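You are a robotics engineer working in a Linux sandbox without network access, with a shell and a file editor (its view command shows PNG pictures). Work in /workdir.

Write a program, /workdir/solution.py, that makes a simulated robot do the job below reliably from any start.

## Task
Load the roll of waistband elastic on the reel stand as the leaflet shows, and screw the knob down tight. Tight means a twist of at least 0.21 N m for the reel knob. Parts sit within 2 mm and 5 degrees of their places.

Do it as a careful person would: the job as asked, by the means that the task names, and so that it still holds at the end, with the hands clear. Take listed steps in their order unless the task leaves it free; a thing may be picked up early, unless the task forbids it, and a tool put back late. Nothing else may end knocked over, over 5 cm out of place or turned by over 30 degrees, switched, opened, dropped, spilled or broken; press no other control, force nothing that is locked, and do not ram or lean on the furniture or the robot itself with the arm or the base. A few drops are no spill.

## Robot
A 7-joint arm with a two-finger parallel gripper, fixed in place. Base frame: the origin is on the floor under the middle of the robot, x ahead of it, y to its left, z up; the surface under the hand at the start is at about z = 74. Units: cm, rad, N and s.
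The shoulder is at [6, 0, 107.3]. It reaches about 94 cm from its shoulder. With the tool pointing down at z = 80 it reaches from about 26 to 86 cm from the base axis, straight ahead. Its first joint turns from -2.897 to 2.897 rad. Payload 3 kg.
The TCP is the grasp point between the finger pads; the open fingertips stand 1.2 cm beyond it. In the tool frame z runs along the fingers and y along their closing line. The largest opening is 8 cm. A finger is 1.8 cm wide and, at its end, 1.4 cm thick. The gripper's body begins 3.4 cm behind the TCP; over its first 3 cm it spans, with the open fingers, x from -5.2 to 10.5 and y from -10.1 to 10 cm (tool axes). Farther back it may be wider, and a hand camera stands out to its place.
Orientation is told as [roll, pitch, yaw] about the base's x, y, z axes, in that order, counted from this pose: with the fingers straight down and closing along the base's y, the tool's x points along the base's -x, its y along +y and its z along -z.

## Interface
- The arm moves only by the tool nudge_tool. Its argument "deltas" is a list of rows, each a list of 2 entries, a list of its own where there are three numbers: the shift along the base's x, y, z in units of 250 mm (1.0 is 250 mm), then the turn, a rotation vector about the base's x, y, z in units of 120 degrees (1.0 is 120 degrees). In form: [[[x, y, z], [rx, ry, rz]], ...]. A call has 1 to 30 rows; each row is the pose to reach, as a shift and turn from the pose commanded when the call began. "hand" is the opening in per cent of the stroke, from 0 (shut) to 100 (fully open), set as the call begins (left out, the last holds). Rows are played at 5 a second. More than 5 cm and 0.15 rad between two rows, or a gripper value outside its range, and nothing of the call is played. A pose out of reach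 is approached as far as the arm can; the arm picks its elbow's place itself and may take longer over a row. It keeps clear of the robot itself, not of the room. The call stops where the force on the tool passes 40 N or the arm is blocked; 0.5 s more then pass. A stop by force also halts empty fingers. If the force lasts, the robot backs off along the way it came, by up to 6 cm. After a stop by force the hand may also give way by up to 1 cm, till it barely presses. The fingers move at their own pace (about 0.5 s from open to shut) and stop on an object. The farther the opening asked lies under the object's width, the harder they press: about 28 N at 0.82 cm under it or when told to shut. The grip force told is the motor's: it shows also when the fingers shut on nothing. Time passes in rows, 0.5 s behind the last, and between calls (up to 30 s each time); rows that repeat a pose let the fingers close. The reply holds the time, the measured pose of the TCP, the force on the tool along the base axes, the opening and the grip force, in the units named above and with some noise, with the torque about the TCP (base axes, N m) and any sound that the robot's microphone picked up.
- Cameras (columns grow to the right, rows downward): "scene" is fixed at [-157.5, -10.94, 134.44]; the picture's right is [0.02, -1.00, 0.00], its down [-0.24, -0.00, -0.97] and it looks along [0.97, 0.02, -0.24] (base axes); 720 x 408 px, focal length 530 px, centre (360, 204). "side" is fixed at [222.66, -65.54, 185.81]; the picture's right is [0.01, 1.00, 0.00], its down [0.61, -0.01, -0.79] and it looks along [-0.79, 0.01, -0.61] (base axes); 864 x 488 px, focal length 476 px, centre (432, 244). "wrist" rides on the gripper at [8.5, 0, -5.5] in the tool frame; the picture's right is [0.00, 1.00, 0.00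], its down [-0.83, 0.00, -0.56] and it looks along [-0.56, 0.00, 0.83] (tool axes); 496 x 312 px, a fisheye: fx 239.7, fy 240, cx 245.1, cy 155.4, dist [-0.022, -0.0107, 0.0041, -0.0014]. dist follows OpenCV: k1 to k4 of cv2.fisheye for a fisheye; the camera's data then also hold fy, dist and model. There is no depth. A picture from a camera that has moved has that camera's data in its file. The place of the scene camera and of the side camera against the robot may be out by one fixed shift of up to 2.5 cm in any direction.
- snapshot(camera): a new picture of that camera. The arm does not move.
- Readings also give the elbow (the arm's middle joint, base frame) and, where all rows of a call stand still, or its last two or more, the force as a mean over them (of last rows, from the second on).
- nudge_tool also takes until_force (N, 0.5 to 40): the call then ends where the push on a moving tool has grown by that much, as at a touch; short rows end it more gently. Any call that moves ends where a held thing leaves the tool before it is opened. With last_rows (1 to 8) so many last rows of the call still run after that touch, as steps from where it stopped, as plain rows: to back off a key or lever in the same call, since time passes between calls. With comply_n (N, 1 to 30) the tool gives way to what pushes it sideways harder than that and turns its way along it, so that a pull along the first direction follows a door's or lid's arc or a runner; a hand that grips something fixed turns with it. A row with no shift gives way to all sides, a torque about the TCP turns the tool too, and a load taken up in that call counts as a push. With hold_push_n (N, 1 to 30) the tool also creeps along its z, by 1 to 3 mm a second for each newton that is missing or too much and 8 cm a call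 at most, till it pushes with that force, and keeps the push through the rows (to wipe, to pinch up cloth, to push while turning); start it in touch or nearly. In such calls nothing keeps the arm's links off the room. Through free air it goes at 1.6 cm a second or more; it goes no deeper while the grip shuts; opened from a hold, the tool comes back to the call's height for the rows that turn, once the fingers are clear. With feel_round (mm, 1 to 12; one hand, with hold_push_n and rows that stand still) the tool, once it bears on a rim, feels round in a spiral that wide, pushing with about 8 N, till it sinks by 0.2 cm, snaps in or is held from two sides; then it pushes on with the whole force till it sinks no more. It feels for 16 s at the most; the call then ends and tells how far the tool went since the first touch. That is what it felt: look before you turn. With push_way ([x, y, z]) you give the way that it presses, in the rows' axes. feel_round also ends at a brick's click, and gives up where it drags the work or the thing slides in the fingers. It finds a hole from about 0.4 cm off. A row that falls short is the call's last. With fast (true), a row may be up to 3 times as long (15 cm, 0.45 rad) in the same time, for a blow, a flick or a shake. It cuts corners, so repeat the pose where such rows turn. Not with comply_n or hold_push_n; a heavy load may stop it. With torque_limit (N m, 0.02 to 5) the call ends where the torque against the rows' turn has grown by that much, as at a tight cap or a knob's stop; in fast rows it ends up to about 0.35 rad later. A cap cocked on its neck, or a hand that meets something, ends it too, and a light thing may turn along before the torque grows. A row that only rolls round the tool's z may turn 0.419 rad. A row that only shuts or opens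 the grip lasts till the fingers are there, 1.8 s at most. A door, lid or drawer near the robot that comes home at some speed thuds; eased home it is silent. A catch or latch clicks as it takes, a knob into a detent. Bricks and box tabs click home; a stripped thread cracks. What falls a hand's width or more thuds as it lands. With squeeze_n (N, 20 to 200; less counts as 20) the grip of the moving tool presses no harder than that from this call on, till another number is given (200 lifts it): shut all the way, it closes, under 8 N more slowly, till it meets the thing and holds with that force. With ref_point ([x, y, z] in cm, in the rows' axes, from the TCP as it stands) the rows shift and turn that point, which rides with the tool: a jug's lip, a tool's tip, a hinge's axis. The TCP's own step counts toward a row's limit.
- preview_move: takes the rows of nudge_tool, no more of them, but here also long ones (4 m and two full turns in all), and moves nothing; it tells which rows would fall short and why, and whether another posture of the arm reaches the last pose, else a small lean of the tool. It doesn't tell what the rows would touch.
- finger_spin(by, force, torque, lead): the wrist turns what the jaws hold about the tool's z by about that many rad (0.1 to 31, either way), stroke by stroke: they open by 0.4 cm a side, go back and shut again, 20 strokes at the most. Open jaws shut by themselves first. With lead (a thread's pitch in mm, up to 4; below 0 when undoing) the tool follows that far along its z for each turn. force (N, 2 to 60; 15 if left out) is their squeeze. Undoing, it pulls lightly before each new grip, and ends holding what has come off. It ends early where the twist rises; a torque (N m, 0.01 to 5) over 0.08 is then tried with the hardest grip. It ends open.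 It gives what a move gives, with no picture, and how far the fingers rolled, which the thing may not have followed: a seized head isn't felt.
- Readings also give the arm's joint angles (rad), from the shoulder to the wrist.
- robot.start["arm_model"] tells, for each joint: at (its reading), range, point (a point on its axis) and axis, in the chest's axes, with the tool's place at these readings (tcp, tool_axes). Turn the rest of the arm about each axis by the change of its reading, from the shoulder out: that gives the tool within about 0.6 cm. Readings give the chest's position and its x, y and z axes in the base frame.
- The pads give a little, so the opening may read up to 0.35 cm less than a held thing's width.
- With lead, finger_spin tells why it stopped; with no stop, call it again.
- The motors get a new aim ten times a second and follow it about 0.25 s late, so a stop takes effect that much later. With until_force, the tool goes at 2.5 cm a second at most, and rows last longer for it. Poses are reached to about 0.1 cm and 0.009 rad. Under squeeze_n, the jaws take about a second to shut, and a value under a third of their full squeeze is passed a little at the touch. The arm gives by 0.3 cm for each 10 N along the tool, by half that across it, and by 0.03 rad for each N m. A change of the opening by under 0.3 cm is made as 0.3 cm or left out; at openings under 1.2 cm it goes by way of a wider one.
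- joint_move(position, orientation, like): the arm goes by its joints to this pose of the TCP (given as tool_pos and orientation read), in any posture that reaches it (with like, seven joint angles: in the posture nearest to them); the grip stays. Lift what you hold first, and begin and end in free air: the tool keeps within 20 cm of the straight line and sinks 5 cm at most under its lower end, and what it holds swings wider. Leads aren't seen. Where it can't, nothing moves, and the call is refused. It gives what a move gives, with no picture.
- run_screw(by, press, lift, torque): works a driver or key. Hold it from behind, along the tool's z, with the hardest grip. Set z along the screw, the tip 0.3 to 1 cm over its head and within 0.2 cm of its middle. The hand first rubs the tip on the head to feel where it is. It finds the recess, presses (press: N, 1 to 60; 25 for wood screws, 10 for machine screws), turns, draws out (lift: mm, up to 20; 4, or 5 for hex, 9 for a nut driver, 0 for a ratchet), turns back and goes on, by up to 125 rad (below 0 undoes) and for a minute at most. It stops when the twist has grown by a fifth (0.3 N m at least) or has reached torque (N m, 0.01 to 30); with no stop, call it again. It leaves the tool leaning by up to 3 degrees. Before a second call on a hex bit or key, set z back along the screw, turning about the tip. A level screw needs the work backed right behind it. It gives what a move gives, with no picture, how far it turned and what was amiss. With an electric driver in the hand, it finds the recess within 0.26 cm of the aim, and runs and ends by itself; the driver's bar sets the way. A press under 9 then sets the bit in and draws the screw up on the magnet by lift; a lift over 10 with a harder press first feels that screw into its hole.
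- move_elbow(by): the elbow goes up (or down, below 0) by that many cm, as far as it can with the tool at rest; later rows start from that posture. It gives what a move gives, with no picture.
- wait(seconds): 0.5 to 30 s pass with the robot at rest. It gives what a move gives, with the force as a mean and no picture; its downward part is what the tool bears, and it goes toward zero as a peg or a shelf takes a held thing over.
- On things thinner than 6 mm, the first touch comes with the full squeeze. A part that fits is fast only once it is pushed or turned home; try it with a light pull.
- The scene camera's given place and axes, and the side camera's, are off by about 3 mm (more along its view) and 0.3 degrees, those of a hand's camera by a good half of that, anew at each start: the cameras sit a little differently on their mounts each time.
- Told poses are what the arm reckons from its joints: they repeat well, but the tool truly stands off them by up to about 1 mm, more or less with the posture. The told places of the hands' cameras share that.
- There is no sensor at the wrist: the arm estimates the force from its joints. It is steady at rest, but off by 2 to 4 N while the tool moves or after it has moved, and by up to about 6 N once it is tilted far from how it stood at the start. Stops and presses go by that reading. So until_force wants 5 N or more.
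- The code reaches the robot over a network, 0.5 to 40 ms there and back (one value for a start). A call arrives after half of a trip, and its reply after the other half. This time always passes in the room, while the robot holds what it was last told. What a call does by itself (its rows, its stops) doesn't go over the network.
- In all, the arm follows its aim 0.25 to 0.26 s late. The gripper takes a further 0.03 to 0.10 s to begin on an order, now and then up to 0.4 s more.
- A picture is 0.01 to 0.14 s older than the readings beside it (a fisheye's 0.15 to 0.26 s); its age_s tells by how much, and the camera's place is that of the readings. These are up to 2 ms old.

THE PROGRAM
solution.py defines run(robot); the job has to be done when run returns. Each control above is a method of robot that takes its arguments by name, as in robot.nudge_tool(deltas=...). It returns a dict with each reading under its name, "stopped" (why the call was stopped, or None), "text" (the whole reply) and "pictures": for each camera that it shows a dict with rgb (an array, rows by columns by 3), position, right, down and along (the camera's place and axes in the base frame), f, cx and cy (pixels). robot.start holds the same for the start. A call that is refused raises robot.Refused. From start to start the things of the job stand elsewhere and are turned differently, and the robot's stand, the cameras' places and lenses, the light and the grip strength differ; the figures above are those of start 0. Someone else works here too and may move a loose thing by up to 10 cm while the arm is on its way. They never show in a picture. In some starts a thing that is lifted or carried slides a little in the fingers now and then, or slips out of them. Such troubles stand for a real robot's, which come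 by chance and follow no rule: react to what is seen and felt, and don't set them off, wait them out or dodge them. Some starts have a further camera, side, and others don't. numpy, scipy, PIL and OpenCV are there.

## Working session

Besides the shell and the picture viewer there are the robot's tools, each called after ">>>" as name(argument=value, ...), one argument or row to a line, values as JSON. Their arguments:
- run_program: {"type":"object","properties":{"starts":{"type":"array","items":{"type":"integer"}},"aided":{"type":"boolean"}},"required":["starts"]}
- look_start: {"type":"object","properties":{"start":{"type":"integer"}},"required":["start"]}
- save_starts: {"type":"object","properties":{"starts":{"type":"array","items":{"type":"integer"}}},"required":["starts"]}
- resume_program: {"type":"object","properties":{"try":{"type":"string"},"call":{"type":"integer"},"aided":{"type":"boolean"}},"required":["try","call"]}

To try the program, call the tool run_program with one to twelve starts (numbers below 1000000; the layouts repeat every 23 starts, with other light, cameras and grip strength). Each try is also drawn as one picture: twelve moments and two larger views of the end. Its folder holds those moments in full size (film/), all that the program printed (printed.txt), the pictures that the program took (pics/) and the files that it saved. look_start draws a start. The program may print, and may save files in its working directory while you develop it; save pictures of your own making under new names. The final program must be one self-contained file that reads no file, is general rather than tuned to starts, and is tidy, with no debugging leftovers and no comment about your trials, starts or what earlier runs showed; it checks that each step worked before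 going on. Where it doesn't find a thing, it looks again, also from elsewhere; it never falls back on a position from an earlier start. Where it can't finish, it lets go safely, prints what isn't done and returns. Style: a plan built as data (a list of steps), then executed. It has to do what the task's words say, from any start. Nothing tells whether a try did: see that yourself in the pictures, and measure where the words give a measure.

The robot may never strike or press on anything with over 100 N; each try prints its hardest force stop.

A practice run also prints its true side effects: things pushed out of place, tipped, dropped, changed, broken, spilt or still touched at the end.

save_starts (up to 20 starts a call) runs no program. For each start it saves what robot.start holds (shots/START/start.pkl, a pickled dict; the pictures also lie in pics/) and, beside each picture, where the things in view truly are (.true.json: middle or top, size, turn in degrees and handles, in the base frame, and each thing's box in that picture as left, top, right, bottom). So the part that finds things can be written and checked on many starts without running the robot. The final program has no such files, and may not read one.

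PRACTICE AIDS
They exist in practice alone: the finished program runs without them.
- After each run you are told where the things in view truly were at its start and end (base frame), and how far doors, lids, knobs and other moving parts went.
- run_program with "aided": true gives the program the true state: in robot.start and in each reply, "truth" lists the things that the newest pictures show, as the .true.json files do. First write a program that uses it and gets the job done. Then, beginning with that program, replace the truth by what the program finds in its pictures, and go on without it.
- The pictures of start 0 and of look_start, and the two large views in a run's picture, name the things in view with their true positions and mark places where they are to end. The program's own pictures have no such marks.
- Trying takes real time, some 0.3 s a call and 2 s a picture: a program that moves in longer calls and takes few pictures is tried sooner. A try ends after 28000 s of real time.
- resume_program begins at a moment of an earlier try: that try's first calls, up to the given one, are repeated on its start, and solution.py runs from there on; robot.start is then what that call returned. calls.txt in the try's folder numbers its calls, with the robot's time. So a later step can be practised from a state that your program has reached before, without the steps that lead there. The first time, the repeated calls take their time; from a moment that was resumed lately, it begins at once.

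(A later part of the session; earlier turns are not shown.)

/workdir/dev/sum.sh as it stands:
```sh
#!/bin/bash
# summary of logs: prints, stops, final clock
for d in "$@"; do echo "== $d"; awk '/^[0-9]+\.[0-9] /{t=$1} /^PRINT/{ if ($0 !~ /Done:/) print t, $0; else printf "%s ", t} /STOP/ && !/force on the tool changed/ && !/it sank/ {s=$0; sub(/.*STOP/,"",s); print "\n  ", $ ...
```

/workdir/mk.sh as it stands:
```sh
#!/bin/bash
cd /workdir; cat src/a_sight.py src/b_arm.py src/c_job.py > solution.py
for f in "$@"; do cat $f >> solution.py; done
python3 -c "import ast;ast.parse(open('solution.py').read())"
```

```bash
cd /workdir && sed -n 1,370p src/c_job.py
```

```text
# ---------------------------------------------------------------- the job

@dataclass(frozen=True)
class Fitting:
    """How a part is held and where it goes. Heights on the stand count from the stand's foot."""
    width: float         # of what the jaws close on
    offset: float        # from the part's axis to the middle of that
    grip: float          # TCP over the part's foot
    rock: float          # how far the closing jaws may tip it, rad
    skew: float          # how askew it should at most lie in the jaws, rad
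    entry: float         # its foot meets what it goes over
    seat: float          # its foot when it is home
    lowest: float        # the TCP, with the hand still clear of the spindle and the core

    @property
    def opening(self):
        return self.width + 1.4


FITTINGS = {
    LOWER: Fitting(width=2.8, offset=0.0, grip=2.4, rock=0.04, skew=0.2, entry=8.8, seat=3.0, lowest=5.7),
    CORE: Fitting(width=5.0, offset=0.0, grip=2.2, rock=0.12, skew=0.2, entry=5.6, seat=3.3, lowest=5.7),
    ROLL: Fitting(width=3.1, offset=3.95, grip=2.6, rock=0.47, skew=0.2, entry=5.8, seat=3.3, lowest=7.2),
    UPPER: Fitting(width=2.8, offset=0.0, grip=2.0, rock=0.04, skew=0.2, entry=8.8, seat=5.8, lowest=5.7),
    KNOB: Fitting(width=3.15, offset=0.0, grip=1.8, rock=0.2, skew=0.03, entry=8.8, seat=7.9, lowest=5.7),
}
PITCH = 1.25             # of the stud, mm
TORQUES = (0.3, 0.3, 0.3, 0.3, 0.25, 0.25)      # N m asked of the knob, call by call; tight is 0.21 or more
OVER = STAND.height + 1.5                # a carried part's foot passes over the spindle at this height
CLEAR = TABLE + STAND.height + 4.0       # at this height the fingers pass over everything on the table
ATTEMPTS = 8


class Setback(Exception):
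    """A step did not work out, and may be tried again."""


class Stuck(Exception):
    """The job cannot be finished."""


def finger_points(opening):
    """Points on the two fingers, in the tool's axes."""
    return np.array([[x, side * (opening / 2 + y), z] for side in (-1, 1) for x in (-0.9, 0.0, 0.9)
                     for y, z in ((0.0, 1.2), (1.4, 1.2), (1.5, -0.6), (2.6, -3.2))])


PALM_POINTS = np.array([[x, y, np.interp(x, (-5.2, -4.4, 7.6, 10.5), (-4.6, -3.4, -3.4, -5.3))]
                        for x in np.linspace(-5.2, 10.5, 17) for y in np.linspace(-10.1, 10.1, 21)
                        if abs(x) < 5.3 or abs(y) < 6])


def clearance(points, part, spot):
    """How far the points stay from a part, taken as a disc with a post in its middle."""
    height = (points - spot.foot) @ spot.axis
    distance = np.linalg.norm(points - spot.foot - height[:, None] * spot.axis, axis=1)
    disc = np.maximum(distance - part.radius, height - (part.height if part.radius < 6 else part.face))
    post = np.maximum(distance - 1.4, height - part.height)
    return float(np.minimum(disc, post).min())


def crowding(pose, opening, obstacles):
    """By how much the hand comes nearer than 0.8 cm to the obstacles, or its body to the boards."""
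    palm = pose.point + PALM_POINTS @ pose.axes.T
    hand = np.vstack([pose.point + finger_points(opening) @ pose.axes.T, palm])
    return max(0.8 - min([clearance(hand, *other) for other in obstacles] + [palm[:, 2].min() - BOARD]), 0.0)


def drawn_in(pose):
    """The pose, raised over everything and brought so near that the hand can turn freely."""
    direction, distance = bearing(pose.point)
    return Pose(point_at(direction, min(distance, 64.0), CLEAR), pose.axes)


def righting_tip(axis):
    """How far to tip the hand to stand up a thing with this axis in the jaws, as far as the table leaves room."""
    return np.clip(np.arctan2(axis[0], -axis[2]), np.radians(-25), np.radians(50))


def seat_height(part):
    return FITTINGS[part].seat if part in FITTINGS else 0.0


def apart(one, other):
    return float(np.linalg.norm((one.foot - other.foot)[:2]))


class Job:
    """What is known of the table, and the skills that the plan's steps are made of."""

    def __init__(self, robot):
        self.arm = Arm(robot)
        self.known = {}          # where each part was last seen
        self.stack = [STAND]     # what sits on the spindle's axis, from the bottom up
        self.laid_out = {}       # where each part lay when it was first taken
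        self.taken_at = {}       # the pose in which it was last taken off the table
        self.held = None         # the part in the jaws
        self.hold = None         # and where it lies in the tool's axes
        self.spin = 0.0          # of the hand about the fingers

    # ---- looking

    def travel(self, *goals, **options):
        if not self.arm.move(*goals, **options):
            raise Setback('the arm was stopped on its way')

    def go_over(self, pose, **options):
        """Go to a pose by a way that passes over everything on the table."""
        goals = [end.at_height(CLEAR) for end in (self.arm.aim, pose) if end.point[2] < CLEAR - 0.5]
        self.travel(*goals, pose, **options)

    def look(self):
        """A picture, less what the held part hides."""
        view = self.arm.look()
        if self.held:
            view.hide_part(self.held, self.held_spot())
        return view

    def guesses(self, view, part):
        """Places where a part may lie by its colour: on the table, or on the stand and what is on it."""
        if part in self.stack:
            levels = [seat_height(part)]
        elif part in self.taken_at:
            levels = [0.4, FITTINGS[part].entry] + [seat_height(other) + other.face for other in self.stack]
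        else:
            levels = [0.4]
        for level in levels:
            for score, guess in candidates(view, part, TABLE + level):
                from_stand = apart(guess, self.known[STAND]) if STAND in self.known else None
                if not 30 < bearing(guess.foot)[1] < 95:
                    continue
                if level != levels[0] and from_stand > STAND.radius + part.radius:
                    continue
                if part.radius < 5 and (from_stand is None or from_stand > 50):
                    continue
                yield score, guess

    def sight(self, view, part):
        """The likeliest place of a part in a view, or None."""
        found = []
        for score, guess in self.guesses(view, part):
            near = np.linalg.norm(view.origin - guess.foot) < 30
            spot = measure([view], part, guess, 1.2, (2.0, 1.0, 0.1) if near and part is not KNOB else (2.0, 0.5, 0.02))
            if spot.quality > (0.3 if part is KNOB and part in self.taken_at else 0.7):
                spot.quality *= score
                found.append(spot)
        return max(found, key=lambda spot: spot.quality, default=None)

    def look_over(self, direction):
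        """Note the parts that show from high up in this direction."""
        self.travel(posed(point_at(direction, 49.0, TABLE + 38.0)), hand=100)
        view = self.look()
        for part in PARTS:
            spot = self.sight(view, part)
            if spot and (part not in self.known or spot.quality > self.known[part].quality):
                self.known[part] = spot
            if spot and part is STAND:
                view.hide(np.vstack([spot.at(height) + 2.0 * spot.spokes(8) for height in (1.0, STAND.height)]))

    def survey(self):
        """Turn until the stand shows, then look about it for the other parts."""
        first = bearing(self.arm.pose.point)[0]
        for direction in first + np.array([0.0, -0.6, 0.6, -1.2, 1.2, -1.8, 1.8]):
            if STAND not in self.known and abs(direction) < 2.4:
                self.look_over(direction)
        if STAND not in self.known:
            raise Stuck('the reel stand was not found')
        for direction in bearing(self.known[STAND].foot)[0] + np.array([0.0, -0.45, 0.45]):
            if len(self.known) < len(PARTS):
                self.look_over(direction)

    def lookouts(self, part):
        """Poses to look for a part from: about where it was, then over the whole table."""
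        direction, distance = bearing(self.known.get(part, self.known[STAND]).foot)
        middle = bearing(self.known[STAND].foot)[0]
        distance = np.clip(distance, 48.0, 72.0)
        if self.held:
            for by in (18.0, -18.0, 26.0, -26.0):
                yield posed(point_at(direction + by / distance, distance - 4.0, TABLE + 18.0))
            return
        yield posed(point_at(direction, distance - 2.0, TABLE + 24.0))
        for distance, height, turns in ((49.0, 38.0, (0.0, -0.45, 0.45)), (68.0, 30.0, (0.35, 0.0, -0.35)),
                                        (40.0, 30.0, (-0.4, 0.4))):
            for by in turns:
                yield posed(point_at(middle + by, distance, TABLE + height))

    def close_look(self, part):
        """Look at a part from just over where it was last seen. Gives the view, or None if it is not there."""
        for _ in range(3):
            last = self.known[part]
            direction, distance = bearing(last.foot)
            height = CLEAR + 2.0 * (apart(last, self.known[STAND]) < STAND.radius)
            self.go_over(posed(point_at(direction, min(distance, 79.0), height), self.spin), hand=100)
            view = self.look()
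            spot = self.sight(view, part)
            if not spot:
                return None
            self.known[part] = spot
            if apart(spot, last) < 3.0:
                return view
        return None

    def find(self, part):
        """Measure a part from close by; where it is gone, search for it."""
        view = self.close_look(part) if part in self.known else None
        for pose in self.lookouts(part):
            if view:
                break
            self.go_over(pose, hand=100)
            spot = self.sight(self.look(), part)
            if spot:
                self.known[part] = spot
                view = self.close_look(part)
        if not view:
            raise Stuck(f'the {part.name} was not found')
        return view

    def calibrate(self, part):
        """Find how far the camera sits from its told place, by measuring one part from several sides."""
        views = [self.find(part)]
        over = self.arm.aim.point
        for spin, lean in ((0.0, -0.4), (1.1, 0.0), (-1.1, 0.0)):
            self.travel(posed(over, spin, lean))
            views.append(self.look())
        spots = [measure([view], part, self.known[part]) for view in views]
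        terms = np.vstack([np.c_[np.eye(3), -view.axes.T] for view in views] + [0.1 * np.eye(6)[3:]])
        feet = np.concatenate([spot.foot for spot in spots] + [np.zeros(3)])
        answer = np.linalg.lstsq(terms, feet, rcond=None)[0]
        if min(spot.quality for spot in spots) < 0.6 or np.abs(terms @ answer - feet).max() > 0.25:
            raise Setback('the pictures of the hand camera do not agree')
        self.arm.camera_error += answer[3:]

    # ---- the stand and what is on it

    def on_stand(self, height):
        return Spot(self.known[STAND].foot + height * UP, UP)

    def seat_of(self, part):
        return self.on_stand(seat_height(part))

    def stand_is_under(self, part, spot):
        """Put the stand, and all that is on it, under a part of the stack that was just measured."""
        self.known[STAND] = Spot(np.r_[spot.at(part.face)[:2], self.known[STAND].foot[2]], UP)
        for other in self.stack[1:]:
            self.known[other] = self.seat_of(other)

    def track_stand(self, view):
        """Measure the stand by the topmost wide rim on it. False if it is not where it was."""
        rim = [part for part in self.stack if part.radius > 6][-1]
        for part in self.stack[self.stack.index(rim) + 1:]:
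            view.hide_part(part, self.seat_of(part))
        spot = measure([view], rim, self.seat_of(rim), 0.8, (1.0, 0.01, 0.002))
        if spot.quality < 0.5 or apart(spot, self.known[STAND]) > 1.0:
            return False
        self.stand_is_under(rim, spot)
        return True

    def find_stand(self):
        """Find the stand anew, with an empty hand or past a held part."""
        top = [part for part in self.stack if part.radius > 5][-1]
        if not self.held:
            self.spin = 0.0
            self.find(top)
            self.stand_is_under(top, self.known[top])
            return
        for pose in self.lookouts(top):
            self.carry(pose)
            spot = self.sight(self.look(), top)
            if spot:
                self.stand_is_under(top, spot)
                return
        raise Setback('the stand does not show past the held part')

    def measure_stand(self):
        self.spin = 0.0
        self.find(STAND)

    # ---- picking up

    def obstacles(self, part, view):
        """What lies about a part: the stack, and the loose parts near it, also as this view shows them."""
        found = [(other, self.seat_of(other)) for other in self.stack]
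        for other in PARTS:
            if other is not part and other not in self.stack and other in self.known:
                if apart(self.known[other], self.known[part]) < other.radius + 18.0:
                    found += [(other, spot) for spot in (self.known[other], self.sight(view, other)) if spot]
        return found

    def plan_grasp(self, part, obstacles):
        """The grasp in reach that keeps the hand clearest and holds the part straightest: (pose, spin)."""
        fitting, spot = FITTINGS[part], self.known[part]
        fingers = finger_points(fitting.opening)
        floor = part.face if part.radius > 6 else 0.0
        tilt = turn(np.cross(UP, spot.axis))
        wanted = -np.pi / 2 if fitting.offset else 0.0
        options = []
        for spin in np.radians(np.arange(-105, 106, 15)):
            wall = np.copysign(fitting.offset, spin) * (tilt @ posed(spot.foot, spin).axes[:, 1])
            for lean in np.radians(np.arange(0, 27)):
                axes = tilt @ posed(spot.foot, spin, lean).axes
                sunk = -(fingers @ axes.T @ spot.axis).min()
                pose = Pose(spot.at(max(fitting.grip, floor + sunk + 0.15)) + wall, axes)
                if pose.in_reach():
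                    break
            skew, rock = np.abs(np.arcsin(spot.axis @ axes[:, :2]))
            if not pose.in_reach() or rock > fitting.rock:
                continue
            cost = 0.2 * abs(spin - wanted) + 2 * lean + 1.5 * (skew > fitting.skew)
            options.append((cost + 4 * crowding(pose, fitting.opening, obstacles), spin, pose))
        if not options:
            raise Stuck(f'the {part.name} is out of reach')
        _, spin, pose = min(options, key=lambda option: option[0])
        return pose, spin

    def confirm(self, part, views):
        """Take one more picture of a part on the way to it. Gives how far all of them move its grip."""
        view, last = self.look(), self.known[part]
        alone = measure([view], part, last, 0.4, (0.3, 0.1, 0.02))
        if alone.quality < 0.35 or apart(alone, last) > 0.5:
            raise Setback(f'the {part.name} is no longer where it was')
        views.append(view)
        self.known[part] = measure(views, part, last, 0.2, (1.0, 0.5, 0.01 if part is KNOB else 0.1))
        return self.known[part].at(FITTINGS[part].grip) - last.at(FITTINGS[part].grip)

    def pick(self, part, view):
        """Take the part that was just measured in this view."""
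        fitting, views = FITTINGS[part], [view]
        grasp, self.spin = self.plan_grasp(part, self.obstacles(part, view))
        self.travel(Pose(self.arm.aim.point, grasp.axes), grasp.drawn_back(4.5), hand=fitting.opening / 8 * 100)
        for least in (0.0, 0.15):
            change = self.confirm(part, views)
            grasp = grasp.shifted(change)
            if np.linalg.norm(change) >= least and not self.arm.creep(grasp, pace=0.4, rest=2):
                raise Setback(f'the fingers met something on the way to the {part.name}')
        self.arm.shut()
        self.laid_out.setdefault(part, self.known[part].foot)
        if apart(self.known[part], self.known[STAND]) > STAND.radius + part.radius or part not in self.taken_at:
            self.taken_at[part] = grasp
        lying = self.arm.pose.to_tool(self.known[part])
        axis = unit(lying.axis * [1, 0, 1])
        middle = lying.at(fitting.grip) * [1, 0, 1] + [0, np.sign(lying.foot[1]) * fitting.offset, 0]
        self.held, self.hold = part, Spot(middle - fitting.grip * axis, axis)
        self.check_grip()

    def held_spot(self):
        return self.arm.pose.to_base(self.hold)

    def check_grip(self):
        part = self.held
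        if not -1.3 < self.arm.gap - FITTINGS[part].width < 0.6:
            self.known[part], self.held = Spot(np.r_[self.held_spot().foot[:2], TABLE], UP), None
            raise Setback(f'the {part.name} is not in the jaws')

    # ---- carrying and putting on

    def carry(self, *goals):
        arrived = self.arm.move(*goals, pace=2.0)
        self.check_grip()
        if not arrived:
            raise Setback('the arm was stopped on its way')

    def holding_at(self, height):
        """The pose that holds the part upright on the spindle's axis, with its foot at this height."""
        foot = self.on_stand(height).foot
        axes = posed(foot, self.spin).axes
        lean = np.cross(axes @ self.hold.axis, UP)
        axes = turn(unit(lean) * np.arcsin(np.linalg.norm(lean))) @ axes
        pose = Pose(foot - axes @ self.hold.foot, axes)
```

```bash
cd /workdir && sed -n 371,720p src/c_job.py
```

```text
        if not pose.in_reach(spare=0.0):
            raise Stuck('the spindle is out of reach')
        return pose

    def lifted_to(self, z):
        """The pose straight over this one at which the held part's lowest edge is at least this high."""
        spot = self.held_spot()
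        edge = (spot.foot + self.held.radius * spot.spokes(24))[:, 2].min()
        return self.arm.aim.shifted(max(z - edge, 0.0) * UP)

    def bring_over_stand(self):
        """Carry the part low to the stand's side, then up and over the spindle."""
        away = (self.held_spot().foot - self.known[STAND].foot) * [1, 1, 0]
        spare = np.linalg.norm(away) - self.held.radius - STAND.radius - 1.5
        goals = [self.lifted_to(TABLE + OVER)]
        if spare > 1.5:
            low = self.lifted_to(TABLE + 5.0)
            goals = [low] + [pose.shifted(-spare * unit(away)) for pose in (low, goals[0])]
        self.carry(*goals, self.holding_at(OVER))

    def measure_hold(self, view):
        """See how the held part lies in the jaws now."""
        part = self.held
        sway = (0.03, 0.3, 0.003) if part is KNOB else (0.5, 0.5, 0.1)
        spot = max((measure([view], part, self.held_spot(), reach, sway) for reach in (0.3, 1.0)),
                   key=lambda spot: spot.quality)
        if spot.quality < 0.35:
            raise Setback(f'the {part.name} lies askew in the jaws')
        self.hold = self.arm.pose.to_tool(spot)
        view.hide_part(part, spot)

    def line_up(self, height):
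        """Hold the part over the spindle with its foot at this height, by sight."""
        for leeway in (0.08, 0.08, 0.1, 0.12, 0.15, 0.2, 0.3):
            view = self.arm.look()
            self.measure_hold(view)
            if not self.track_stand(view):
                self.carry(self.lifted_to(TABLE + OVER))
                self.find_stand()
                self.carry(self.holding_at(OVER))
                continue
            spot, goal = self.held_spot(), self.holding_at(height)
            miss = self.on_stand(height).foot - spot.foot
            across, there = np.linalg.norm(miss[:2]), abs(miss[2]) < 0.25
            if there and across < leeway and spot.axis[2] > np.cos(0.04):
                return
            if there:
                goal = goal.shifted(0.5 * (self.arm.aim.point - self.arm.pose.point))
            level = [goal.at_height(max(self.arm.aim.point[2], goal.point[2]))] if across > 0.3 else []
            self.carry(*level, goal)
        raise Setback(f'the {self.held.name} does not line up with the spindle')

    def foot_height(self):
        return self.held_spot().foot[2] - self.known[STAND].foot[2]

    def lower(self, pace):
        """Let the part down toward its seat, as far as it goes and the hand has room. True without a touch."""
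        fitting = FITTINGS[self.held]
        drop = min(self.foot_height() - fitting.seat - 0.05,
                   self.arm.pose.point[2] - self.known[STAND].foot[2] - fitting.lowest)
        arrived = drop < 0.1 or self.arm.creep(self.arm.aim.shifted(-drop * UP), pace)
        self.check_grip()
        return arrived

    def thread_on(self):
        """Slide the held part over the spindle, the hub or the core."""
        entry = FITTINGS[self.held].entry
        for _ in range(3):
            self.line_up(entry + 0.5)
            if not self.lower(0.25) and self.foot_height() > entry - 0.7:
                self.arm.feel_for_hole(8)
                self.arm.move(self.arm.aim.shifted(0.4 * UP), rest=0)
                self.check_grip()
            self.measure_hold(self.arm.look())
            if self.foot_height() < entry - 0.6:
                return
            self.carry(self.lifted_to(TABLE + entry + 1.0))
        raise Setback(f'the {self.held.name} does not go on')

    def let_go(self):
        width = self.arm.gap + (0.45 if FITTINGS[self.held].offset else 1.2)
        self.known[self.held], self.held = self.held_spot(), None
        self.arm.open_to(width)
        self.arm.move(self.arm.aim.at_height(max(self.arm.aim.point[2] + 3.0, CLEAR + 2.0)), pace=1.5, rest=0)

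    def set_down(self, pose):
        """Carry the held part over everything to this pose of the hand, and leave it there."""
        high = self.lifted_to(TABLE + OVER)
        self.carry(high, pose.at_height(max(high.point[2], CLEAR)), pose.shifted(1.5 * UP))
        self.arm.creep(pose, pace=0.2)
        self.let_go()

    def is_home(self, part):
        """Look whether the part sits level on its seat."""
        self.go_over(posed(self.known[STAND].foot, self.spin).at_height(CLEAR + 2.0), hand=100)
        wide = part.radius > 5
        spot = measure([self.look()], part, self.seat_of(part), 0.6, (1.0, 0.5, 0.05 if wide else 0.01))
        miss = spot.foot - self.seat_of(part).foot
        return (spot.quality > 0.6 and np.linalg.norm(miss[:2]) < 0.5 and abs(miss[2]) < (0.2 if wide else 0.35)
                and spot.axis[2] > np.cos(0.06))

    def press_home(self, part):
        """Press a cocked ring down with the open fingertips, one of them on its high side."""
        axis, seat = self.known[part].axis, self.seat_of(part)
        spin = (np.arctan2(axis[1], axis[0]) - bearing(seat.foot)[0]) % np.pi - np.pi / 2
        goal = posed(seat.at(part.height + 1.25), spin)
        self.go_over(goal.at_height(CLEAR - 3.0), hand=100)
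        self.arm.creep(goal, force=12)

    def mount(self, part):
        """Put a part in its place on the stand."""
        self.spin = -np.pi / 2 if FITTINGS[part].offset else 0.0
        view = self.find(part)
        centred = apart(self.known[part], self.known[STAND]) < 0.6
        if centred and FITTINGS[part].offset:
            self.press_home(part)
        elif not centred or self.known[part].foot[2] > self.seat_of(part).foot[2] + 0.3:
            self.pick(part, view)
            self.bring_over_stand()
            self.thread_on()
            self.let_go()
        if not self.is_home(part):
            self.find_stand()
            raise Setback(f'the {part.name} is not home')
        self.stack.append(part)

    def centre_roll(self):
        """The play of the core and of the roll adds up: slide the roll to the middle under the open fingertips."""
        for leeway in (0.1, 0.1, 0.1, 0.12, 0.15, 0.2, 0.25):
            self.go_over(posed(self.known[STAND].foot).at_height(CLEAR + 2.0), hand=100)
            view = self.look()
            roll = measure([view], ROLL, self.seat_of(ROLL), 0.6, (1.0, 0.01, 0.002))
            if not self.track_stand(view) or roll.quality < 0.5:
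                self.find_stand()
                continue
            miss = (self.seat_of(ROLL).foot - roll.foot) * [1, 1, 0]
            if np.linalg.norm(miss) < leeway:
                return
            self.travel(posed(roll.at(ROLL.height + 3.0)), rest=0)
            self.arm.creep(posed(roll.at(ROLL.height + 1.4)), pace=0.4)
            self.arm.drag(miss, push=6)
        raise Setback('the roll does not come to the middle')

    # ---- the knob

    def knob_height(self):
        """Look at the knob on the stud: how far it is over its seat, or None if it is not there."""
        view = self.look()
        if not self.track_stand(view):
            return None
        spot = max((measure([view], KNOB_CROWN, self.on_stand(seat_height(KNOB) + over), 0.3, (0.05, 0.5, 0.003))
                    for over in (0.0, 0.35, 0.7)), key=lambda spot: spot.quality)
        return spot.foot[2] - self.seat_of(KNOB).foot[2] if spot.quality > 0.5 else None

    def knob_pose(self, view):
        """Look at the knob, which this view shows, from two more sides. Gives how it lies."""
        views, over, middle = [view], self.arm.aim.point, self.known[KNOB].at(KNOB.face)
        for spin in (-1.5, 1.5):
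            pose = posed(over, spin)
            self.travel(pose.shifted(3.0 * pose.axes[:, 0]))
            views.append(self.look())
        if middle[2] < self.seat_of(UPPER).foot[2]:
            for view, part in product(views, self.stack):
                view.hide_part(part, self.seat_of(part))
        lying = knob_lying(views, middle)
        if not lying:
            raise Setback('it does not show how the knob lies')
        return lying

    def plan_righting(self, lying):
        """The grasp in reach that has room and lets the hand turn the knob furthest toward upright."""
        opening, floor = FITTINGS[KNOB].opening, knob_points(lying)[:, 2].min()
        reel = [(part, self.seat_of(part)) for part in self.stack]
        options = []
        for spin, tip in product(np.radians(np.arange(-100, 101, 5)), np.radians(np.arange(-25, 41, 5))):
            for lean in np.radians(np.arange(0, 25, 3)):
                pose = posed(lying.at(KNOB.face), spin, lean, tip)
                pose = pose.at_height(max(pose.point[2], floor + 0.2 - (finger_points(opening) @ pose.axes[2]).min()))
                if pose.in_reach():
                    axis = pose.to_tool(lying).axis
                    tilt_left = abs(np.arctan2(axis[0], -axis[2]) - righting_tip(axis))
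                    cost = tilt_left + 3 * abs(axis[1]) + lean + 0.2 * abs(tip) + 0.05 * abs(spin)
                    options.append((cost + 4 * crowding(pose, opening, reel), pose))
                    break
        if not options:
            raise Stuck('the reel knob is out of reach')
        return min(options, key=lambda option: option[0])[1]

    def right_knob(self, lying):
        """Take the knob as it lies, turn it toward upright, and set it down between where the flanges lay."""
        grasp = self.plan_righting(lying)
        before = grasp.drawn_back(4.5)
        self.travel(drawn_in(self.arm.aim), drawn_in(before), hand=FITTINGS[KNOB].opening / 8 * 100)
        self.go_over(before)
        if not self.arm.creep(grasp, rest=2) and np.linalg.norm(self.arm.pose.point - grasp.point) > 0.6:
            raise Setback('the fingers met something on the way to the reel knob')
        self.arm.shut()
        self.held, self.hold = KNOB, self.arm.pose.to_tool(lying)
        self.taken_at.setdefault(KNOB, grasp)
        self.check_grip()
        place, tip = (self.laid_out[LOWER] + self.laid_out[UPPER]) / 2, righting_tip(self.hold.axis)
        aside = bearing(place)[0] - bearing(self.known[STAND].foot)[0]
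        pose = posed(place, np.copysign(np.pi / 2, tip * aside), tip=tip)      # the hand's low side is away from the reel
        lowest = (np.vstack([knob_points(self.hold), finger_points(self.arm.gap)]) @ pose.axes[2]).min()
        self.carry(before, before.at_height(CLEAR), drawn_in(before), drawn_in(pose))
        self.set_down(pose.at_height(BOARD + 0.15 - lowest))

    def knob_in_the_open(self):
        """Find the knob. If it has fallen over or is too near the reel for the hand, stand it up in the open."""
        for _ in range(ATTEMPTS):
            self.spin = 0.0
            view = self.find(KNOB)
            crowded = apart(self.known[KNOB], self.known[STAND]) < 13.5
            if not crowded and KNOB not in self.taken_at:
                return view
            lying = self.knob_pose(view)
            if not crowded and lying.axis[2] > 0.9:
                return self.find(KNOB)
            self.right_knob(lying)
        raise Stuck('the knob cannot be stood up')

    def start_knob(self):
        """Set the knob on the stud and give it its first turn."""
        self.pick(KNOB, self.knob_in_the_open())
        self.bring_over_stand()
        for _ in range(3):
            self.line_up(STAND.height + 0.5)
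            self.lower(0.1)
            found = self.arm.feel_for_hole(5)
            self.check_grip()
            if found:
                break
            self.carry(self.lifted_to(TABLE + STAND.height + 0.8))
        else:
            raise Setback('the knob does not find the stud')
        self.known[KNOB], self.held = self.held_spot(), None
        self.arm.screw(np.pi, TORQUES[0], PITCH)

    def fasten(self):
        """Screw the knob on until it is down on the flange and tight."""
        if KNOB in self.taken_at:
            self.find_stand()
        if KNOB not in self.taken_at or self.knob_height() is None:
            self.start_knob()
        over = self.knob_between_jaws()
        for torque in TORQUES:
            heading = self.arm.pose.axes[:, 1]
            upright = turn(np.arctan2(-heading[0], heading[1]) * UP) @ DOWN
            if not self.arm.creep(Pose(self.seat_of(KNOB).at(max(over, 0.0) + FITTINGS[KNOB].grip), upright)):
                raise Setback('the fingers met something at the knob')
            tight = self.arm.screw(31.0, torque, PITCH)
            over = self.knob_between_jaws()
            if tight and over < 0.2:
                return
        raise Stuck('the knob does not come tight')

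    def knob_between_jaws(self):
        """Open the jaws round the knob and give its height over its seat."""
        self.arm.open_to(FITTINGS[KNOB].width + 1.6)
        over = self.knob_height()
        if over is None:
            raise Setback('the knob is not on the stud')
        return over

    # ---- ending

    def withdraw(self):
        """Take the hand clear, and check the loaded reel once more."""
        self.travel(self.arm.aim.at_height(CLEAR + 2.0))
        self.travel(posed(self.arm.aim.point), hand=100)
        over = self.knob_height()
        self.retire()
        if over is None or over > 0.3:
            raise Stuck('the knob is not down on the reel')

    def retire(self):
        direction, distance = bearing(self.arm.aim.point)
        self.arm.move(posed(point_at(direction, min(distance, 55.0), TABLE + 30.0)))

    def free_hand(self):
        """After a setback: set down what is held, and draw the fingers back."""
        if self.held:
            with suppress(Setback):
                self.set_down(self.taken_at[self.held])
                self.find_stand()
                return
        if self.held:
            raise Stuck(f'the {self.held.name} could not be set down')
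        self.arm.open_to(self.arm.gap + 0.5)
        if self.arm.aim.point[2] < CLEAR:
            self.arm.move(self.arm.aim.drawn_back(4.0), rest=0)

    def give_up(self):
        """Let go safely, and take the hand clear."""
        with suppress(Setback, Stuck):
            self.free_hand()
        if self.held:
            self.arm.creep(self.arm.aim.at_height(TABLE + 2.0))
            self.let_go()
        self.arm.move(self.arm.aim.at_height(max(self.arm.aim.point[2], CLEAR + 2.0)))
        self.retire()


@dataclass(frozen=True)
class Step:
    title: str
    action: object
    arguments: tuple = ()


PLAN = (
    Step('find the parts', Job.survey),
    Step('check the hand camera', Job.calibrate, (LOWER,)),
    Step('measure the stand', Job.measure_stand),
    Step('put the lower flange on the spindle', Job.mount, (LOWER,)),
    Step('put the core over its hub', Job.mount, (CORE,)),
    Step('put the roll over the core', Job.mount, (ROLL,)),
    Step('centre the roll', Job.centre_roll),
    Step('put the upper flange on', Job.mount, (UPPER,)),
    Step('screw the knob down tight', Job.fasten),
    Step('take the hand clear and check the reel', Job.withdraw),
)


def carry_out(job, step):
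    """Do a step, and do it again after a setback."""
    for _ in range(ATTEMPTS):
        try:
            return step.action(job, *step.arguments)
        except Setback as setback:
            print(f'Trying again: {setback}.')
            job.free_hand()
    raise Stuck('too many setbacks')


def run(robot):
    job = Job(robot)
    for number, step in enumerate(PLAN):
        try:
            carry_out(job, step)
        except (Stuck, robot.Refused) as trouble:
            print(f'Stopped: {trouble}. Not done: ' + '; '.join(left.title for left in PLAN[number:]) + '.')
            with suppress(robot.Refused):
                job.give_up()
            return
        print(f'Done: {step.title}.')
```

```bash
cd /workdir && ./mk.sh dev/hook.py && tail -5 solution.py
```

```text
_run = run
def run(robot):
    try: _run(_Robot(robot))
    except Exception: _log(_tb.format_exc()); raise
    _log('camera error', _JOB[0].arm.camera_error)
```

>>> run_program(
  starts=[1006,1007,1008,1009,1010,1011,1012,1013,1014,1015,1016,1017],
)

```text
start 1006: the program ran to its end; ended at 386 s after 130 calls; force stops 0; side effects: none; picture: runs/022_start1006/film.png
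truly, at the start (base frame, cm): reel stand middle [61.3, -29.7, 78.4], turned -150.0 degrees; lower flange middle [51.3, -3.6, 76.1], turned -167.0 degrees; reel core middle [53.5, -46.0, 76.0], turned -90.0 degrees; elastic roll middle [65.5, -54.6, 76.0], turned -78.0 degrees; upper flange middle [70.5, -9.5, 75.8], turned -90.0 degrees; reel knob middle [53.5, -54.0, 75.8], turned -90.0 degrees; flange board middle [62.5, -9.5, 74.4], turned -90.0 degrees
truly, at the end (base frame, cm): reel stand middle [61.2, -29.7, 78.4], turned -153.0 degrees; lower flange middle [61.2, -29.7, 78.3], turned 164.0 degrees; reel core middle [61.3, -29.6, 78.5], turned -76.0 degrees; elastic roll middle [61.3, -29.7, 78.5], turned -65.0 degrees; upper flange middle [61.2, -29.7, 80.8], turned -113.0 degrees; reel knob middle [61.2, -29.7, 82.9], turned -112.0 degrees; flange board middle [62.5, -9.5, 74.4], turned -90.0 degrees; elastic board middle [61.0, -49.5, 74.4], turned -90.0 degrees; leaflet middle [89.5, -29.5, 87.3], turned -90.0 degrees

start 1007: the program ran to its end; ended at 344 s after 123 calls; force stops 0; side effects: none; picture: runs/022_start1007/film.png
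truly, at the start (base frame, cm): reel stand middle [64.6, -34.5, 78.4], turned 149.0 degrees; lower flange middle [51.0, -7.4, 76.1], turned 122.0 degrees; reel core middle [53.5, -51.0, 76.0], turned -90.0 degrees; elastic roll middle [63.9, -61.5, 76.0], turned 176.0 degrees; upper flange middle [70.1, -6.0, 75.8], turned 2.0 degrees; reel knob middle [53.5, -59.0, 75.8], turned -90.0 degrees; flange board middle [61.6, -14.1, 74.4], turned -88.0 degrees
truly, at the end (base frame, cm): reel stand middle [64.5, -34.5, 78.4], turned 150.0 degrees; lower flange middle [64.6, -34.6, 78.3], turned 102.0 degrees; reel core middle [64.5, -34.5, 78.5], turned -73.0 degrees; elastic roll middle [64.6, -34.6, 78.5], turned -168.0 degrees; upper flange middle [64.5, -34.6, 80.8], turned -21.0 degrees; reel knob middle [64.5, -34.5, 82.9], turned -106.0 degrees; flange board middle [61.6, -14.1, 74.4], turned -88.0 degrees; elastic board middle [61.0, -54.5, 74.4], turned -90.0 degrees; leaflet middle [89.5, -34.5, 87.3], turned -90.0 degrees
truly, parts that move: pink gift box front wall turns from 90 (shut) to 0 (open) degrees: -0 at the start, -0 to -0 on the way, -0 at the end; pink gift box inner wall turns from 90 (shut) to 0 (open) degrees: 0 at the start, 0 to 0 on the way, 0 at the end; pink gift box back wall turns from 90 (shut) to 0 (open) degrees: -0 at the start, -0 to -0 on the way, -0 at the end; pink gift box right front ear turns from 90 (shut) to 0 (open) degrees: -0 at the start, -0 to -0 on the way, -0 at the end; pink gift box right side turns from 90 (shut) to 0 (open) degrees: 0 at the start, 0 to 0 on the way, 0 at the end; pink gift box right back ear turns from 90 (shut) to 0 (open) degrees: 0 at the start, 0 to 0 on the way, 0 at the end; pink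 gift box lid turns from 90 (shut) to 0 (open) degrees: -0 at the start, -0 to -0 on the way, -0 at the end; pink gift box right lid wing turns from 90 (shut) to 0 (open) degrees: 0 at the start, 0 to 0 on the way, 0 at the end

start 1008: the program ran to its end; ended at 334 s after 118 calls; force stops 1, the hardest at 40 N; side effects: none; picture: runs/022_start1008/film.png
truly, at the start (base frame, cm): reel stand middle [58.3, -25.6, 78.4], turned -91.0 degrees; lower flange middle [50.4, -5.6, 76.1], turned 17.0 degrees; reel core middle [53.5, -41.0, 76.0], turned -90.0 degrees; elastic roll middle [67.9, -42.2, 76.0], turned 74.0 degrees; upper flange middle [70.9, 4.5, 75.8], turned -84.0 degrees; reel knob middle [53.5, -49.0, 75.8], turned -90.0 degrees
truly, at the end (base frame, cm): reel stand middle [58.4, -25.6, 78.4], turned -92.0 degrees; lower flange middle [58.4, -25.6, 78.3], turned -6.0 degrees; reel core middle [58.3, -25.7, 78.5], turned -79.0 degrees; elastic roll middle [58.3, -25.7, 78.5], turned 79.0 degrees; upper flange middle [58.4, -25.6, 80.8], turned -114.0 degrees; reel knob middle [58.4, -25.6, 82.9], turned -123.0 degrees; flange board middle [62.5, -4.5, 74.4], turned -90.0 degrees; elastic board middle [61.0, -44.5, 74.4], turned -90.0 degrees; leaflet middle [89.5, -24.5, 87.3], turned -90.0 degrees

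start 1009: the program ran to its end; ended at 339 s after 118 calls; force stops 1, the hardest at 40 N; side effects: none; picture: runs/022_start1009/film.png
truly, at the start (base frame, cm): reel stand middle [60.3, -24.1, 78.4], turned -83.0 degrees; lower flange middle [50.5, 3.7, 76.1], turned -19.0 degrees; reel core middle [53.5, -41.0, 76.0], turned -90.0 degrees; elastic roll middle [69.5, -51.2, 76.0], turned -175.0 degrees; upper flange middle [70.5, -4.5, 75.8], turned -90.0 degrees; reel knob middle [53.5, -49.0, 75.8], turned -90.0 degrees; elastic board middle [61.0, -44.5, 74.4], turned -90.0 degrees
truly, at the end (base frame, cm): reel stand middle [60.5, -24.2, 78.4], turned -83.0 degrees; lower flange middle [60.5, -24.2, 78.3], turned -48.0 degrees; reel core middle [60.5, -24.2, 78.5], turned -72.0 degrees; elastic roll middle [60.5, -24.1, 78.5], turned -160.0 degrees; upper flange middle [60.6, -24.2, 80.8], turned -110.0 degrees; reel knob middle [60.5, -24.2, 82.9], turned -84.0 degrees; flange board middle [62.5, -4.5, 74.4], turned -90.0 degrees; elastic board middle [61.0, -44.5, 74.4], turned -90.0 degrees; leaflet middle [89.5, -24.5, 87.3], turned -90.0 degrees

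start 1010: the program ran to its end; ended at 370 s after 138 calls; force stops 0; side effects: none; picture: runs/022_start1010/film.png
truly, at the start (base frame, cm): reel stand middle [59.7, -26.3, 78.4], turned -92.0 degrees; lower flange middle [51.3, 0.8, 76.1], turned 177.0 degrees; reel core middle [54.0, -40.8, 76.0], turned -89.0 degrees; elastic roll middle [71.5, -44.3, 76.0], turned -104.0 degrees; upper flange middle [68.9, 4.2, 75.8], turned -97.0 degrees; reel knob middle [60.4, -39.8, 75.8], turned -168.0 degrees; flange board middle [62.5, -4.5, 74.4], turned -90.0 degrees
truly, at the end (base frame, cm): reel stand middle [59.7, -26.3, 78.4], turned -92.0 degrees; lower flange middle [59.7, -26.2, 78.3], turned 147.0 degrees; reel core middle [59.7, -26.2, 78.5], turned -73.0 degrees; elastic roll middle [59.6, -26.3, 78.5], turned -100.0 degrees; upper flange middle [59.7, -26.3, 80.8], turned -127.0 degrees; reel knob middle [59.7, -26.3, 82.9], turned 178.0 degrees; elastic board middle [61.5, -44.1, 74.4], turned -89.0 degrees; flange board middle [62.5, -4.5, 74.4], turned -90.0 degrees; leaflet middle [89.5, -24.5, 87.3], turned -90.0 degrees
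truly, parts that move: pink gift box right side turns from 90 (shut) to 0 (open) degrees: 0 at the start, 0 to 0 on the way, 0 at the end; pink gift box lid turns from 90 (shut) to 0 (open) degrees: -0 at the start, -0 to -0 on the way, -0 at the end
Trying again: the elastic roll is not in the jaws.

start 1011: the program ran to its end; ended at 362 s after 146 calls; force stops 0; side effects: none; picture: runs/022_start1011/film.png
truly, at the start (base frame, cm): reel stand middle [62.6, -20.6, 78.4], turned -87.0 degrees; lower flange middle [52.0, 6.8, 76.1], turned -124.0 degrees; reel core middle [56.1, -33.7, 76.0], turned 35.0 degrees; elastic roll middle [66.7, -45.9, 76.0], turned -81.0 degrees; upper flange middle [70.5, 0.5, 75.8], turned -90.0 degrees; reel knob middle [53.3, -43.3, 75.8], turned -98.0 degrees; flange board middle [62.5, 0.5, 74.4], turned -90.0 degrees; pink gift box right side middle [34.7, 1.2, 58.3], turned to 0.0 degrees (shut 90.0, open 0.0)
truly, at the end (base frame, cm): reel stand middle [62.7, -20.6, 78.4], turned -88.0 degrees; lower flange middle [62.6, -20.6, 78.3], turned -153.0 degrees; reel core middle [62.7, -20.6, 78.5], turned 49.0 degrees; elastic roll middle [62.6, -20.6, 78.5], turned -61.0 degrees; upper flange middle [62.6, -20.6, 80.8], turned -110.0 degrees; reel knob middle [62.7, -20.6, 82.9], turned -123.0 degrees; flange board middle [62.5, 0.5, 74.4], turned -90.0 degrees; elastic board middle [61.4, -40.0, 74.4], turned -98.0 degrees; leaflet middle [89.5, -19.5, 87.3], turned -90.0 degrees
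truly, parts that move: pink gift box right side turns from 90 (shut) to 0 (open) degrees: 0 at the start, 0 to 0 on the way, 0 at the end
Trying again: the elastic roll is not in the jaws.
Trying again: the reel knob is no longer where it was.

start 1012: the program ran to its end; ended at 340 s after 122 calls; force stops 0; side effects: none; picture: runs/022_start1012/film.png
truly, at the start (base frame, cm): reel stand middle [23.8, 65.2, 78.4], turned -11.0 degrees; lower flange middle [-2.0, 56.4, 76.1], turned -128.0 degrees; reel core middle [38.5, 61.3, 76.0], turned 166.0 degrees; elastic roll middle [40.8, 73.5, 76.0], turned -87.0 degrees; upper flange middle [4.5, 75.5, 75.8], turned 0.0 degrees; reel knob middle [47.0, 63.2, 75.8], turned -144.0 degrees; flange board middle [4.5, 67.5, 74.4], turned 0.0 degrees
truly, at the end (base frame, cm): reel stand middle [23.7, 65.2, 78.4], turned -11.0 degrees; lower flange middle [23.7, 65.2, 78.3], turned -152.0 degrees; reel core middle [23.8, 65.2, 78.5], turned 177.0 degrees; elastic roll middle [23.7, 65.2, 78.5], turned -77.0 degrees; upper flange middle [23.7, 65.2, 80.8], turned -16.0 degrees; reel knob middle [23.7, 65.2, 82.9], turned -154.0 degrees; flange board middle [4.5, 67.5, 74.4], turned 0.0 degrees; elastic board middle [44.8, 67.7, 74.4], turned 5.0 degrees

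start 1013: the program ran to its end; ended at 458 s after 184 calls; force stops 0; side effects: none; picture: runs/022_start1013/film.png
truly, at the start (base frame, cm): reel stand middle [24.4, 69.8, 78.4], turned 0.0 degrees; lower flange middle [-2.5, 60.8, 76.1], turned 42.0 degrees; reel core middle [39.3, 67.0, 76.0], turned 121.0 degrees; elastic roll middle [41.2, 80.5, 76.0], turned 25.0 degrees; upper flange middle [4.5, 80.5, 75.8], turned 0.0 degrees; reel knob middle [47.6, 65.9, 75.8], turned -176.0 degrees
truly, at the end (base frame, cm): reel stand middle [25.6, 75.9, 78.4], turned 4.0 degrees; lower flange middle [25.5, 75.8, 78.3], turned 24.0 degrees; reel core middle [25.5, 75.9, 78.5], turned 145.0 degrees; elastic roll middle [25.6, 75.9, 78.5], turned 37.0 degrees; upper flange middle [25.5, 75.8, 80.8], turned -16.0 degrees; reel knob middle [25.6, 75.9, 82.9], turned -178.0 degrees; flange board middle [4.5, 72.5, 74.4], turned 0.0 degrees; elastic board middle [44.5, 71.0, 74.4], turned 0.0 degrees
Trying again: the reel knob lies askew in the jaws.
Trying again: the reel knob lies askew in the jaws.

start 1014: the program ran to its end; ended at 365 s after 125 calls; force stops 0; side effects: none; picture: runs/022_start1014/film.png
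truly, at the start (base frame, cm): reel stand middle [63.9, -25.1, 78.4], turned -94.0 degrees; lower flange middle [59.5, -4.5, 76.1], turned -90.0 degrees; reel core middle [58.5, -41.0, 76.0], turned -90.0 degrees; elastic roll middle [73.0, -54.1, 75.9], turned 166.0 degrees; upper flange middle [75.5, -4.5, 75.8], turned -90.0 degrees; reel knob middle [60.4, -48.5, 75.8], turned 8.0 degrees; flange board middle [67.5, -4.5, 74.4], turned -90.0 degrees
truly, at the end (base frame, cm): reel stand middle [63.9, -25.2, 78.4], turned -97.0 degrees; lower flange middle [63.9, -25.2, 78.3], turned -111.0 degrees; reel core middle [63.9, -25.2, 78.5], turned -74.0 degrees; elastic roll middle [63.9, -25.2, 78.5], turned 178.0 degrees; upper flange middle [63.9, -25.2, 80.8], turned -112.0 degrees; reel knob middle [63.9, -25.2, 82.9], turned -17.0 degrees; flange board middle [67.5, -4.5, 74.4], turned -90.0 degrees; elastic board middle [66.0, -44.5, 74.4], turned -90.0 degrees; leaflet middle [94.5, -24.5, 87.3], turned -90.0 degrees

start 1015: the program ran to its end; ended at 367 s after 137 calls; force stops 2, the hardest at 40 N; side effects: none; picture: runs/022_start1015/film.png
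truly, at the start (base frame, cm): reel stand middle [58.6, -23.5, 78.4], turned -97.0 degrees; lower flange middle [52.5, 3.9, 76.1], turned -94.0 degrees; reel core middle [54.8, -38.4, 76.0], turned 67.0 degrees; elastic roll middle [66.1, -51.3, 76.0], turned -72.0 degrees; upper flange middle [70.5, -4.5, 75.8], turned -90.0 degrees; reel knob middle [53.0, -46.8, 75.8], turned -93.0 degrees; flange board middle [62.5, -4.5, 74.4], turned -90.0 degrees
truly, at the end (base frame, cm): reel stand middle [58.7, -23.5, 78.4], turned -99.0 degrees; lower flange middle [58.7, -23.6, 78.3], turned -128.0 degrees; reel core middle [58.6, -23.6, 78.5], turned 82.0 degrees; elastic roll middle [58.6, -23.6, 78.5], turned -58.0 degrees; upper flange middle [58.7, -23.5, 80.8], turned -107.0 degrees; reel knob middle [58.7, -23.5, 82.9], turned -123.0 degrees; flange board middle [62.5, -4.5, 74.4], turned -90.0 degrees; elastic board middle [60.5, -43.9, 74.4], turned -93.0 degrees; leaflet middle [87.7, -36.5, 87.3], turned -88.0 degrees
Trying again: the lower flange is not in the jaws.

start 1016: the program ran to its end; ended at 395 s after 130 calls; force stops 0; side effects: none; picture: runs/022_start1016/film.png
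truly, at the start (base frame, cm): reel stand middle [63.4, -32.1, 78.4], turned -89.0 degrees; lower flange middle [50.9, -10.4, 76.1], turned -97.0 degrees; reel core middle [53.4, -47.8, 76.0], turned -92.0 degrees; elastic roll middle [70.1, -60.3, 76.0], turned -30.0 degrees; upper flange middle [69.4, -6.6, 75.8], turned -88.0 degrees; reel knob middle [53.6, -57.6, 75.8], turned -89.0 degrees
truly, at the end (base frame, cm): reel stand middle [63.4, -32.1, 78.4], turned -95.0 degrees; lower flange middle [63.4, -32.1, 78.3], turned -119.0 degrees; reel core middle [63.4, -32.0, 78.5], turned -81.0 degrees; elastic roll middle [63.4, -32.1, 78.5], turned -22.0 degrees; upper flange middle [63.4, -32.1, 80.8], turned -111.0 degrees; reel knob middle [63.4, -32.1, 82.9], turned -124.0 degrees; flange board middle [61.6, -14.2, 74.4], turned -88.0 degrees; elastic board middle [61.0, -52.9, 74.4], turned -89.0 degrees; leaflet middle [89.5, -34.5, 87.3], turned -90.0 degrees
truly, parts that move: pink gift box right side turns from 90 (shut) to 0 (open) degrees: 0 at the start, 0 to 0 on the way, 0 at the end
Trying again: the upper flange is not in the jaws.

start 1017: the program ran to its end; ended at 334 s after 122 calls; force stops 0; side effects: none; picture: runs/022_start1017/film.png
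truly, at the start (base frame, cm): reel stand middle [63.7, -24.6, 78.4], turned -84.0 degrees; lower flange middle [50.4, -2.8, 76.1], turned -72.0 degrees; reel core middle [53.5, -41.0, 76.0], turned -90.0 degrees; elastic roll middle [69.5, -46.6, 76.0], turned -68.0 degrees; upper flange middle [70.5, -4.5, 75.8], turned -90.0 degrees; reel knob middle [53.5, -49.0, 75.8], turned -90.0 degrees; flange board middle [62.5, -4.5, 74.4], turned -90.0 degrees; elastic board middle [61.0, -44.5, 74.4], turned -90.0 degrees
truly, at the end (base frame, cm): reel stand middle [63.8, -24.6, 78.4], turned -85.0 degrees; lower flange middle [63.9, -24.7, 78.3], turned -91.0 degrees; reel core middle [63.8, -24.7, 78.5], turned -72.0 degrees; elastic roll middle [63.8, -24.7, 78.5], turned -55.0 degrees; upper flange middle [63.8, -24.6, 80.8], turned -109.0 degrees; reel knob middle [63.8, -24.6, 82.9], turned -137.0 degrees; flange board middle [62.5, -4.5, 74.4], turned -90.0 degrees; elastic board middle [61.0, -44.5, 74.4], turned -90.0 degrees; leaflet middle [89.5, -24.5, 87.3], turned -90.0 degrees
```

```bash
cd /workdir && dev/sum.sh runs/022_* | cut -c1-220
```

```text
== runs/022_start1006
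2.2 18.0 22.3 49.0 71.0 101.9 115.3 138.9 
   374.1 screw<fasten<carry_out STOP  the twist at the wrist rose to the torque asked for {'fingers rolled'
374.8 385.9 
== runs/022_start1007
2.2 17.9 22.2 48.7 71.3 96.2 109.2 133.3 
   337.6 screw<fasten<carry_out STOP  the twist at the wrist rose to the torque asked for {'fingers rolled'
338.4 344.4 
== runs/022_start1008
2.7 19.2 23.4 48.7 70.6 
   97.1 feel_for_hole<thread_on<mount STOP  stopped in row 3: the force on the tool passed its limit at 40 N (the
101.9 106.3 132.2 
   328.1 screw<fasten<carry_out STOP  the twist at the wrist rose to the torque asked for {'stops so far': 
328.8 333.8 
== runs/022_start1009
7.1 22.9 27.3 53.6 75.7 
   97.3 open_to<let_go<mount STOP  stopped in row 1: the force on the tool passed its limit at 40 N (the
100.3 104.7 126.8 
   332.3 screw<fasten<carry_out STOP  the twist at the wrist rose to the torque asked for {'stops so far': 
333.0 339.4 
== runs/022_start1010
1.5 16.9 21.4 47.7 75.4 
   93.1 carry<line_up<thread_on STOP  stopped in row 5: the held thing left the tool; the commanded pose is
93.1 PRINT Trying again: the elastic roll is not in the jaws.
135.3 136.9 163.0 
   362.4 screw<fasten<carry_out STOP  the twist at the wrist rose to the torque asked for {'fingers rolled'
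363.1 369.7 
== runs/022_start1011
2.1 17.6 22.0 48.0 69.7 
   83.4 carry<bring_over_stand<mount STOP  stopped in row 5: the held thing left the tool; the commanded pose is
83.4 PRINT Trying again: the elastic roll is not in the jaws.
107.5 121.7 144.9 149.6 PRINT Trying again: the reel knob is no longer where it was.

   356.3 screw<fasten<carry_out STOP  the twist at the wrist rose to the torque asked for {'fingers rolled'
357.0 361.8 
== runs/022_start1012
4.0 19.8 24.1 50.1 72.6 96.2 110.5 133.0 
   332.9 screw<fasten<carry_out STOP  the twist at the wrist rose to the torque asked for {'fingers rolled'
333.7 339.8 
== runs/022_start1013
4.0 19.7 25.3 51.9 73.7 128.0 141.5 163.3 177.3 PRINT Trying again: the reel knob lies askew in the jaws.
225.1 PRINT Trying again: the reel knob lies askew in the jaws.

   450.4 screw<fasten<carry_out STOP  the twist at the wrist rose to the torque asked for {'fingers rolled'
451.1 457.7 
== runs/022_start1014
1.6 17.0 21.1 45.7 69.0 96.2 109.3 132.1 
   357.6 screw<fasten<carry_out STOP  the twist at the wrist rose to the torque asked for {'fingers rolled'
358.3 364.7 
== runs/022_start1015
1.4 17.3 21.8 
   33.5 carry<bring_over_stand<mount STOP  stopped in row 5: the held thing left the tool; the commanded pose is
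33.5 PRINT Trying again: the lower flange is not in the jaws.
59.8 83.5 
   95.5 shut<pick<mount STOP  stopped in row 3: the force on the tool passed its limit at 40 N (the

   106.9 open_to<let_go<mount STOP  stopped in row 1: the force on the tool passed its limit at 40 N (the
109.8 123.0 146.8 
   360.0 screw<fasten<carry_out STOP  the twist at the wrist rose to the torque asked for {'stops so far': 
360.7 366.8 
== runs/022_start1016
3.2 19.7 23.8 48.8 72.1 100.1 104.5 
   116.1 carry<bring_over_stand<mount STOP  stopped in row 7: the held thing left the tool; the commanded pose is
116.1 PRINT Trying again: the upper flange is not in the jaws.
140.0 
   387.4 screw<fasten<carry_out STOP  the twist at the wrist rose to the torque asked for {'fingers rolled'
388.2 394.6 
== runs/022_start1017
2.2 18.1 22.3 49.1 71.6 96.4 108.0 128.3 
   328.4 screw<fasten<carry_out STOP  the twist at the wrist rose to the torque asked for {'fingers rolled'
329.1 334.1 
```

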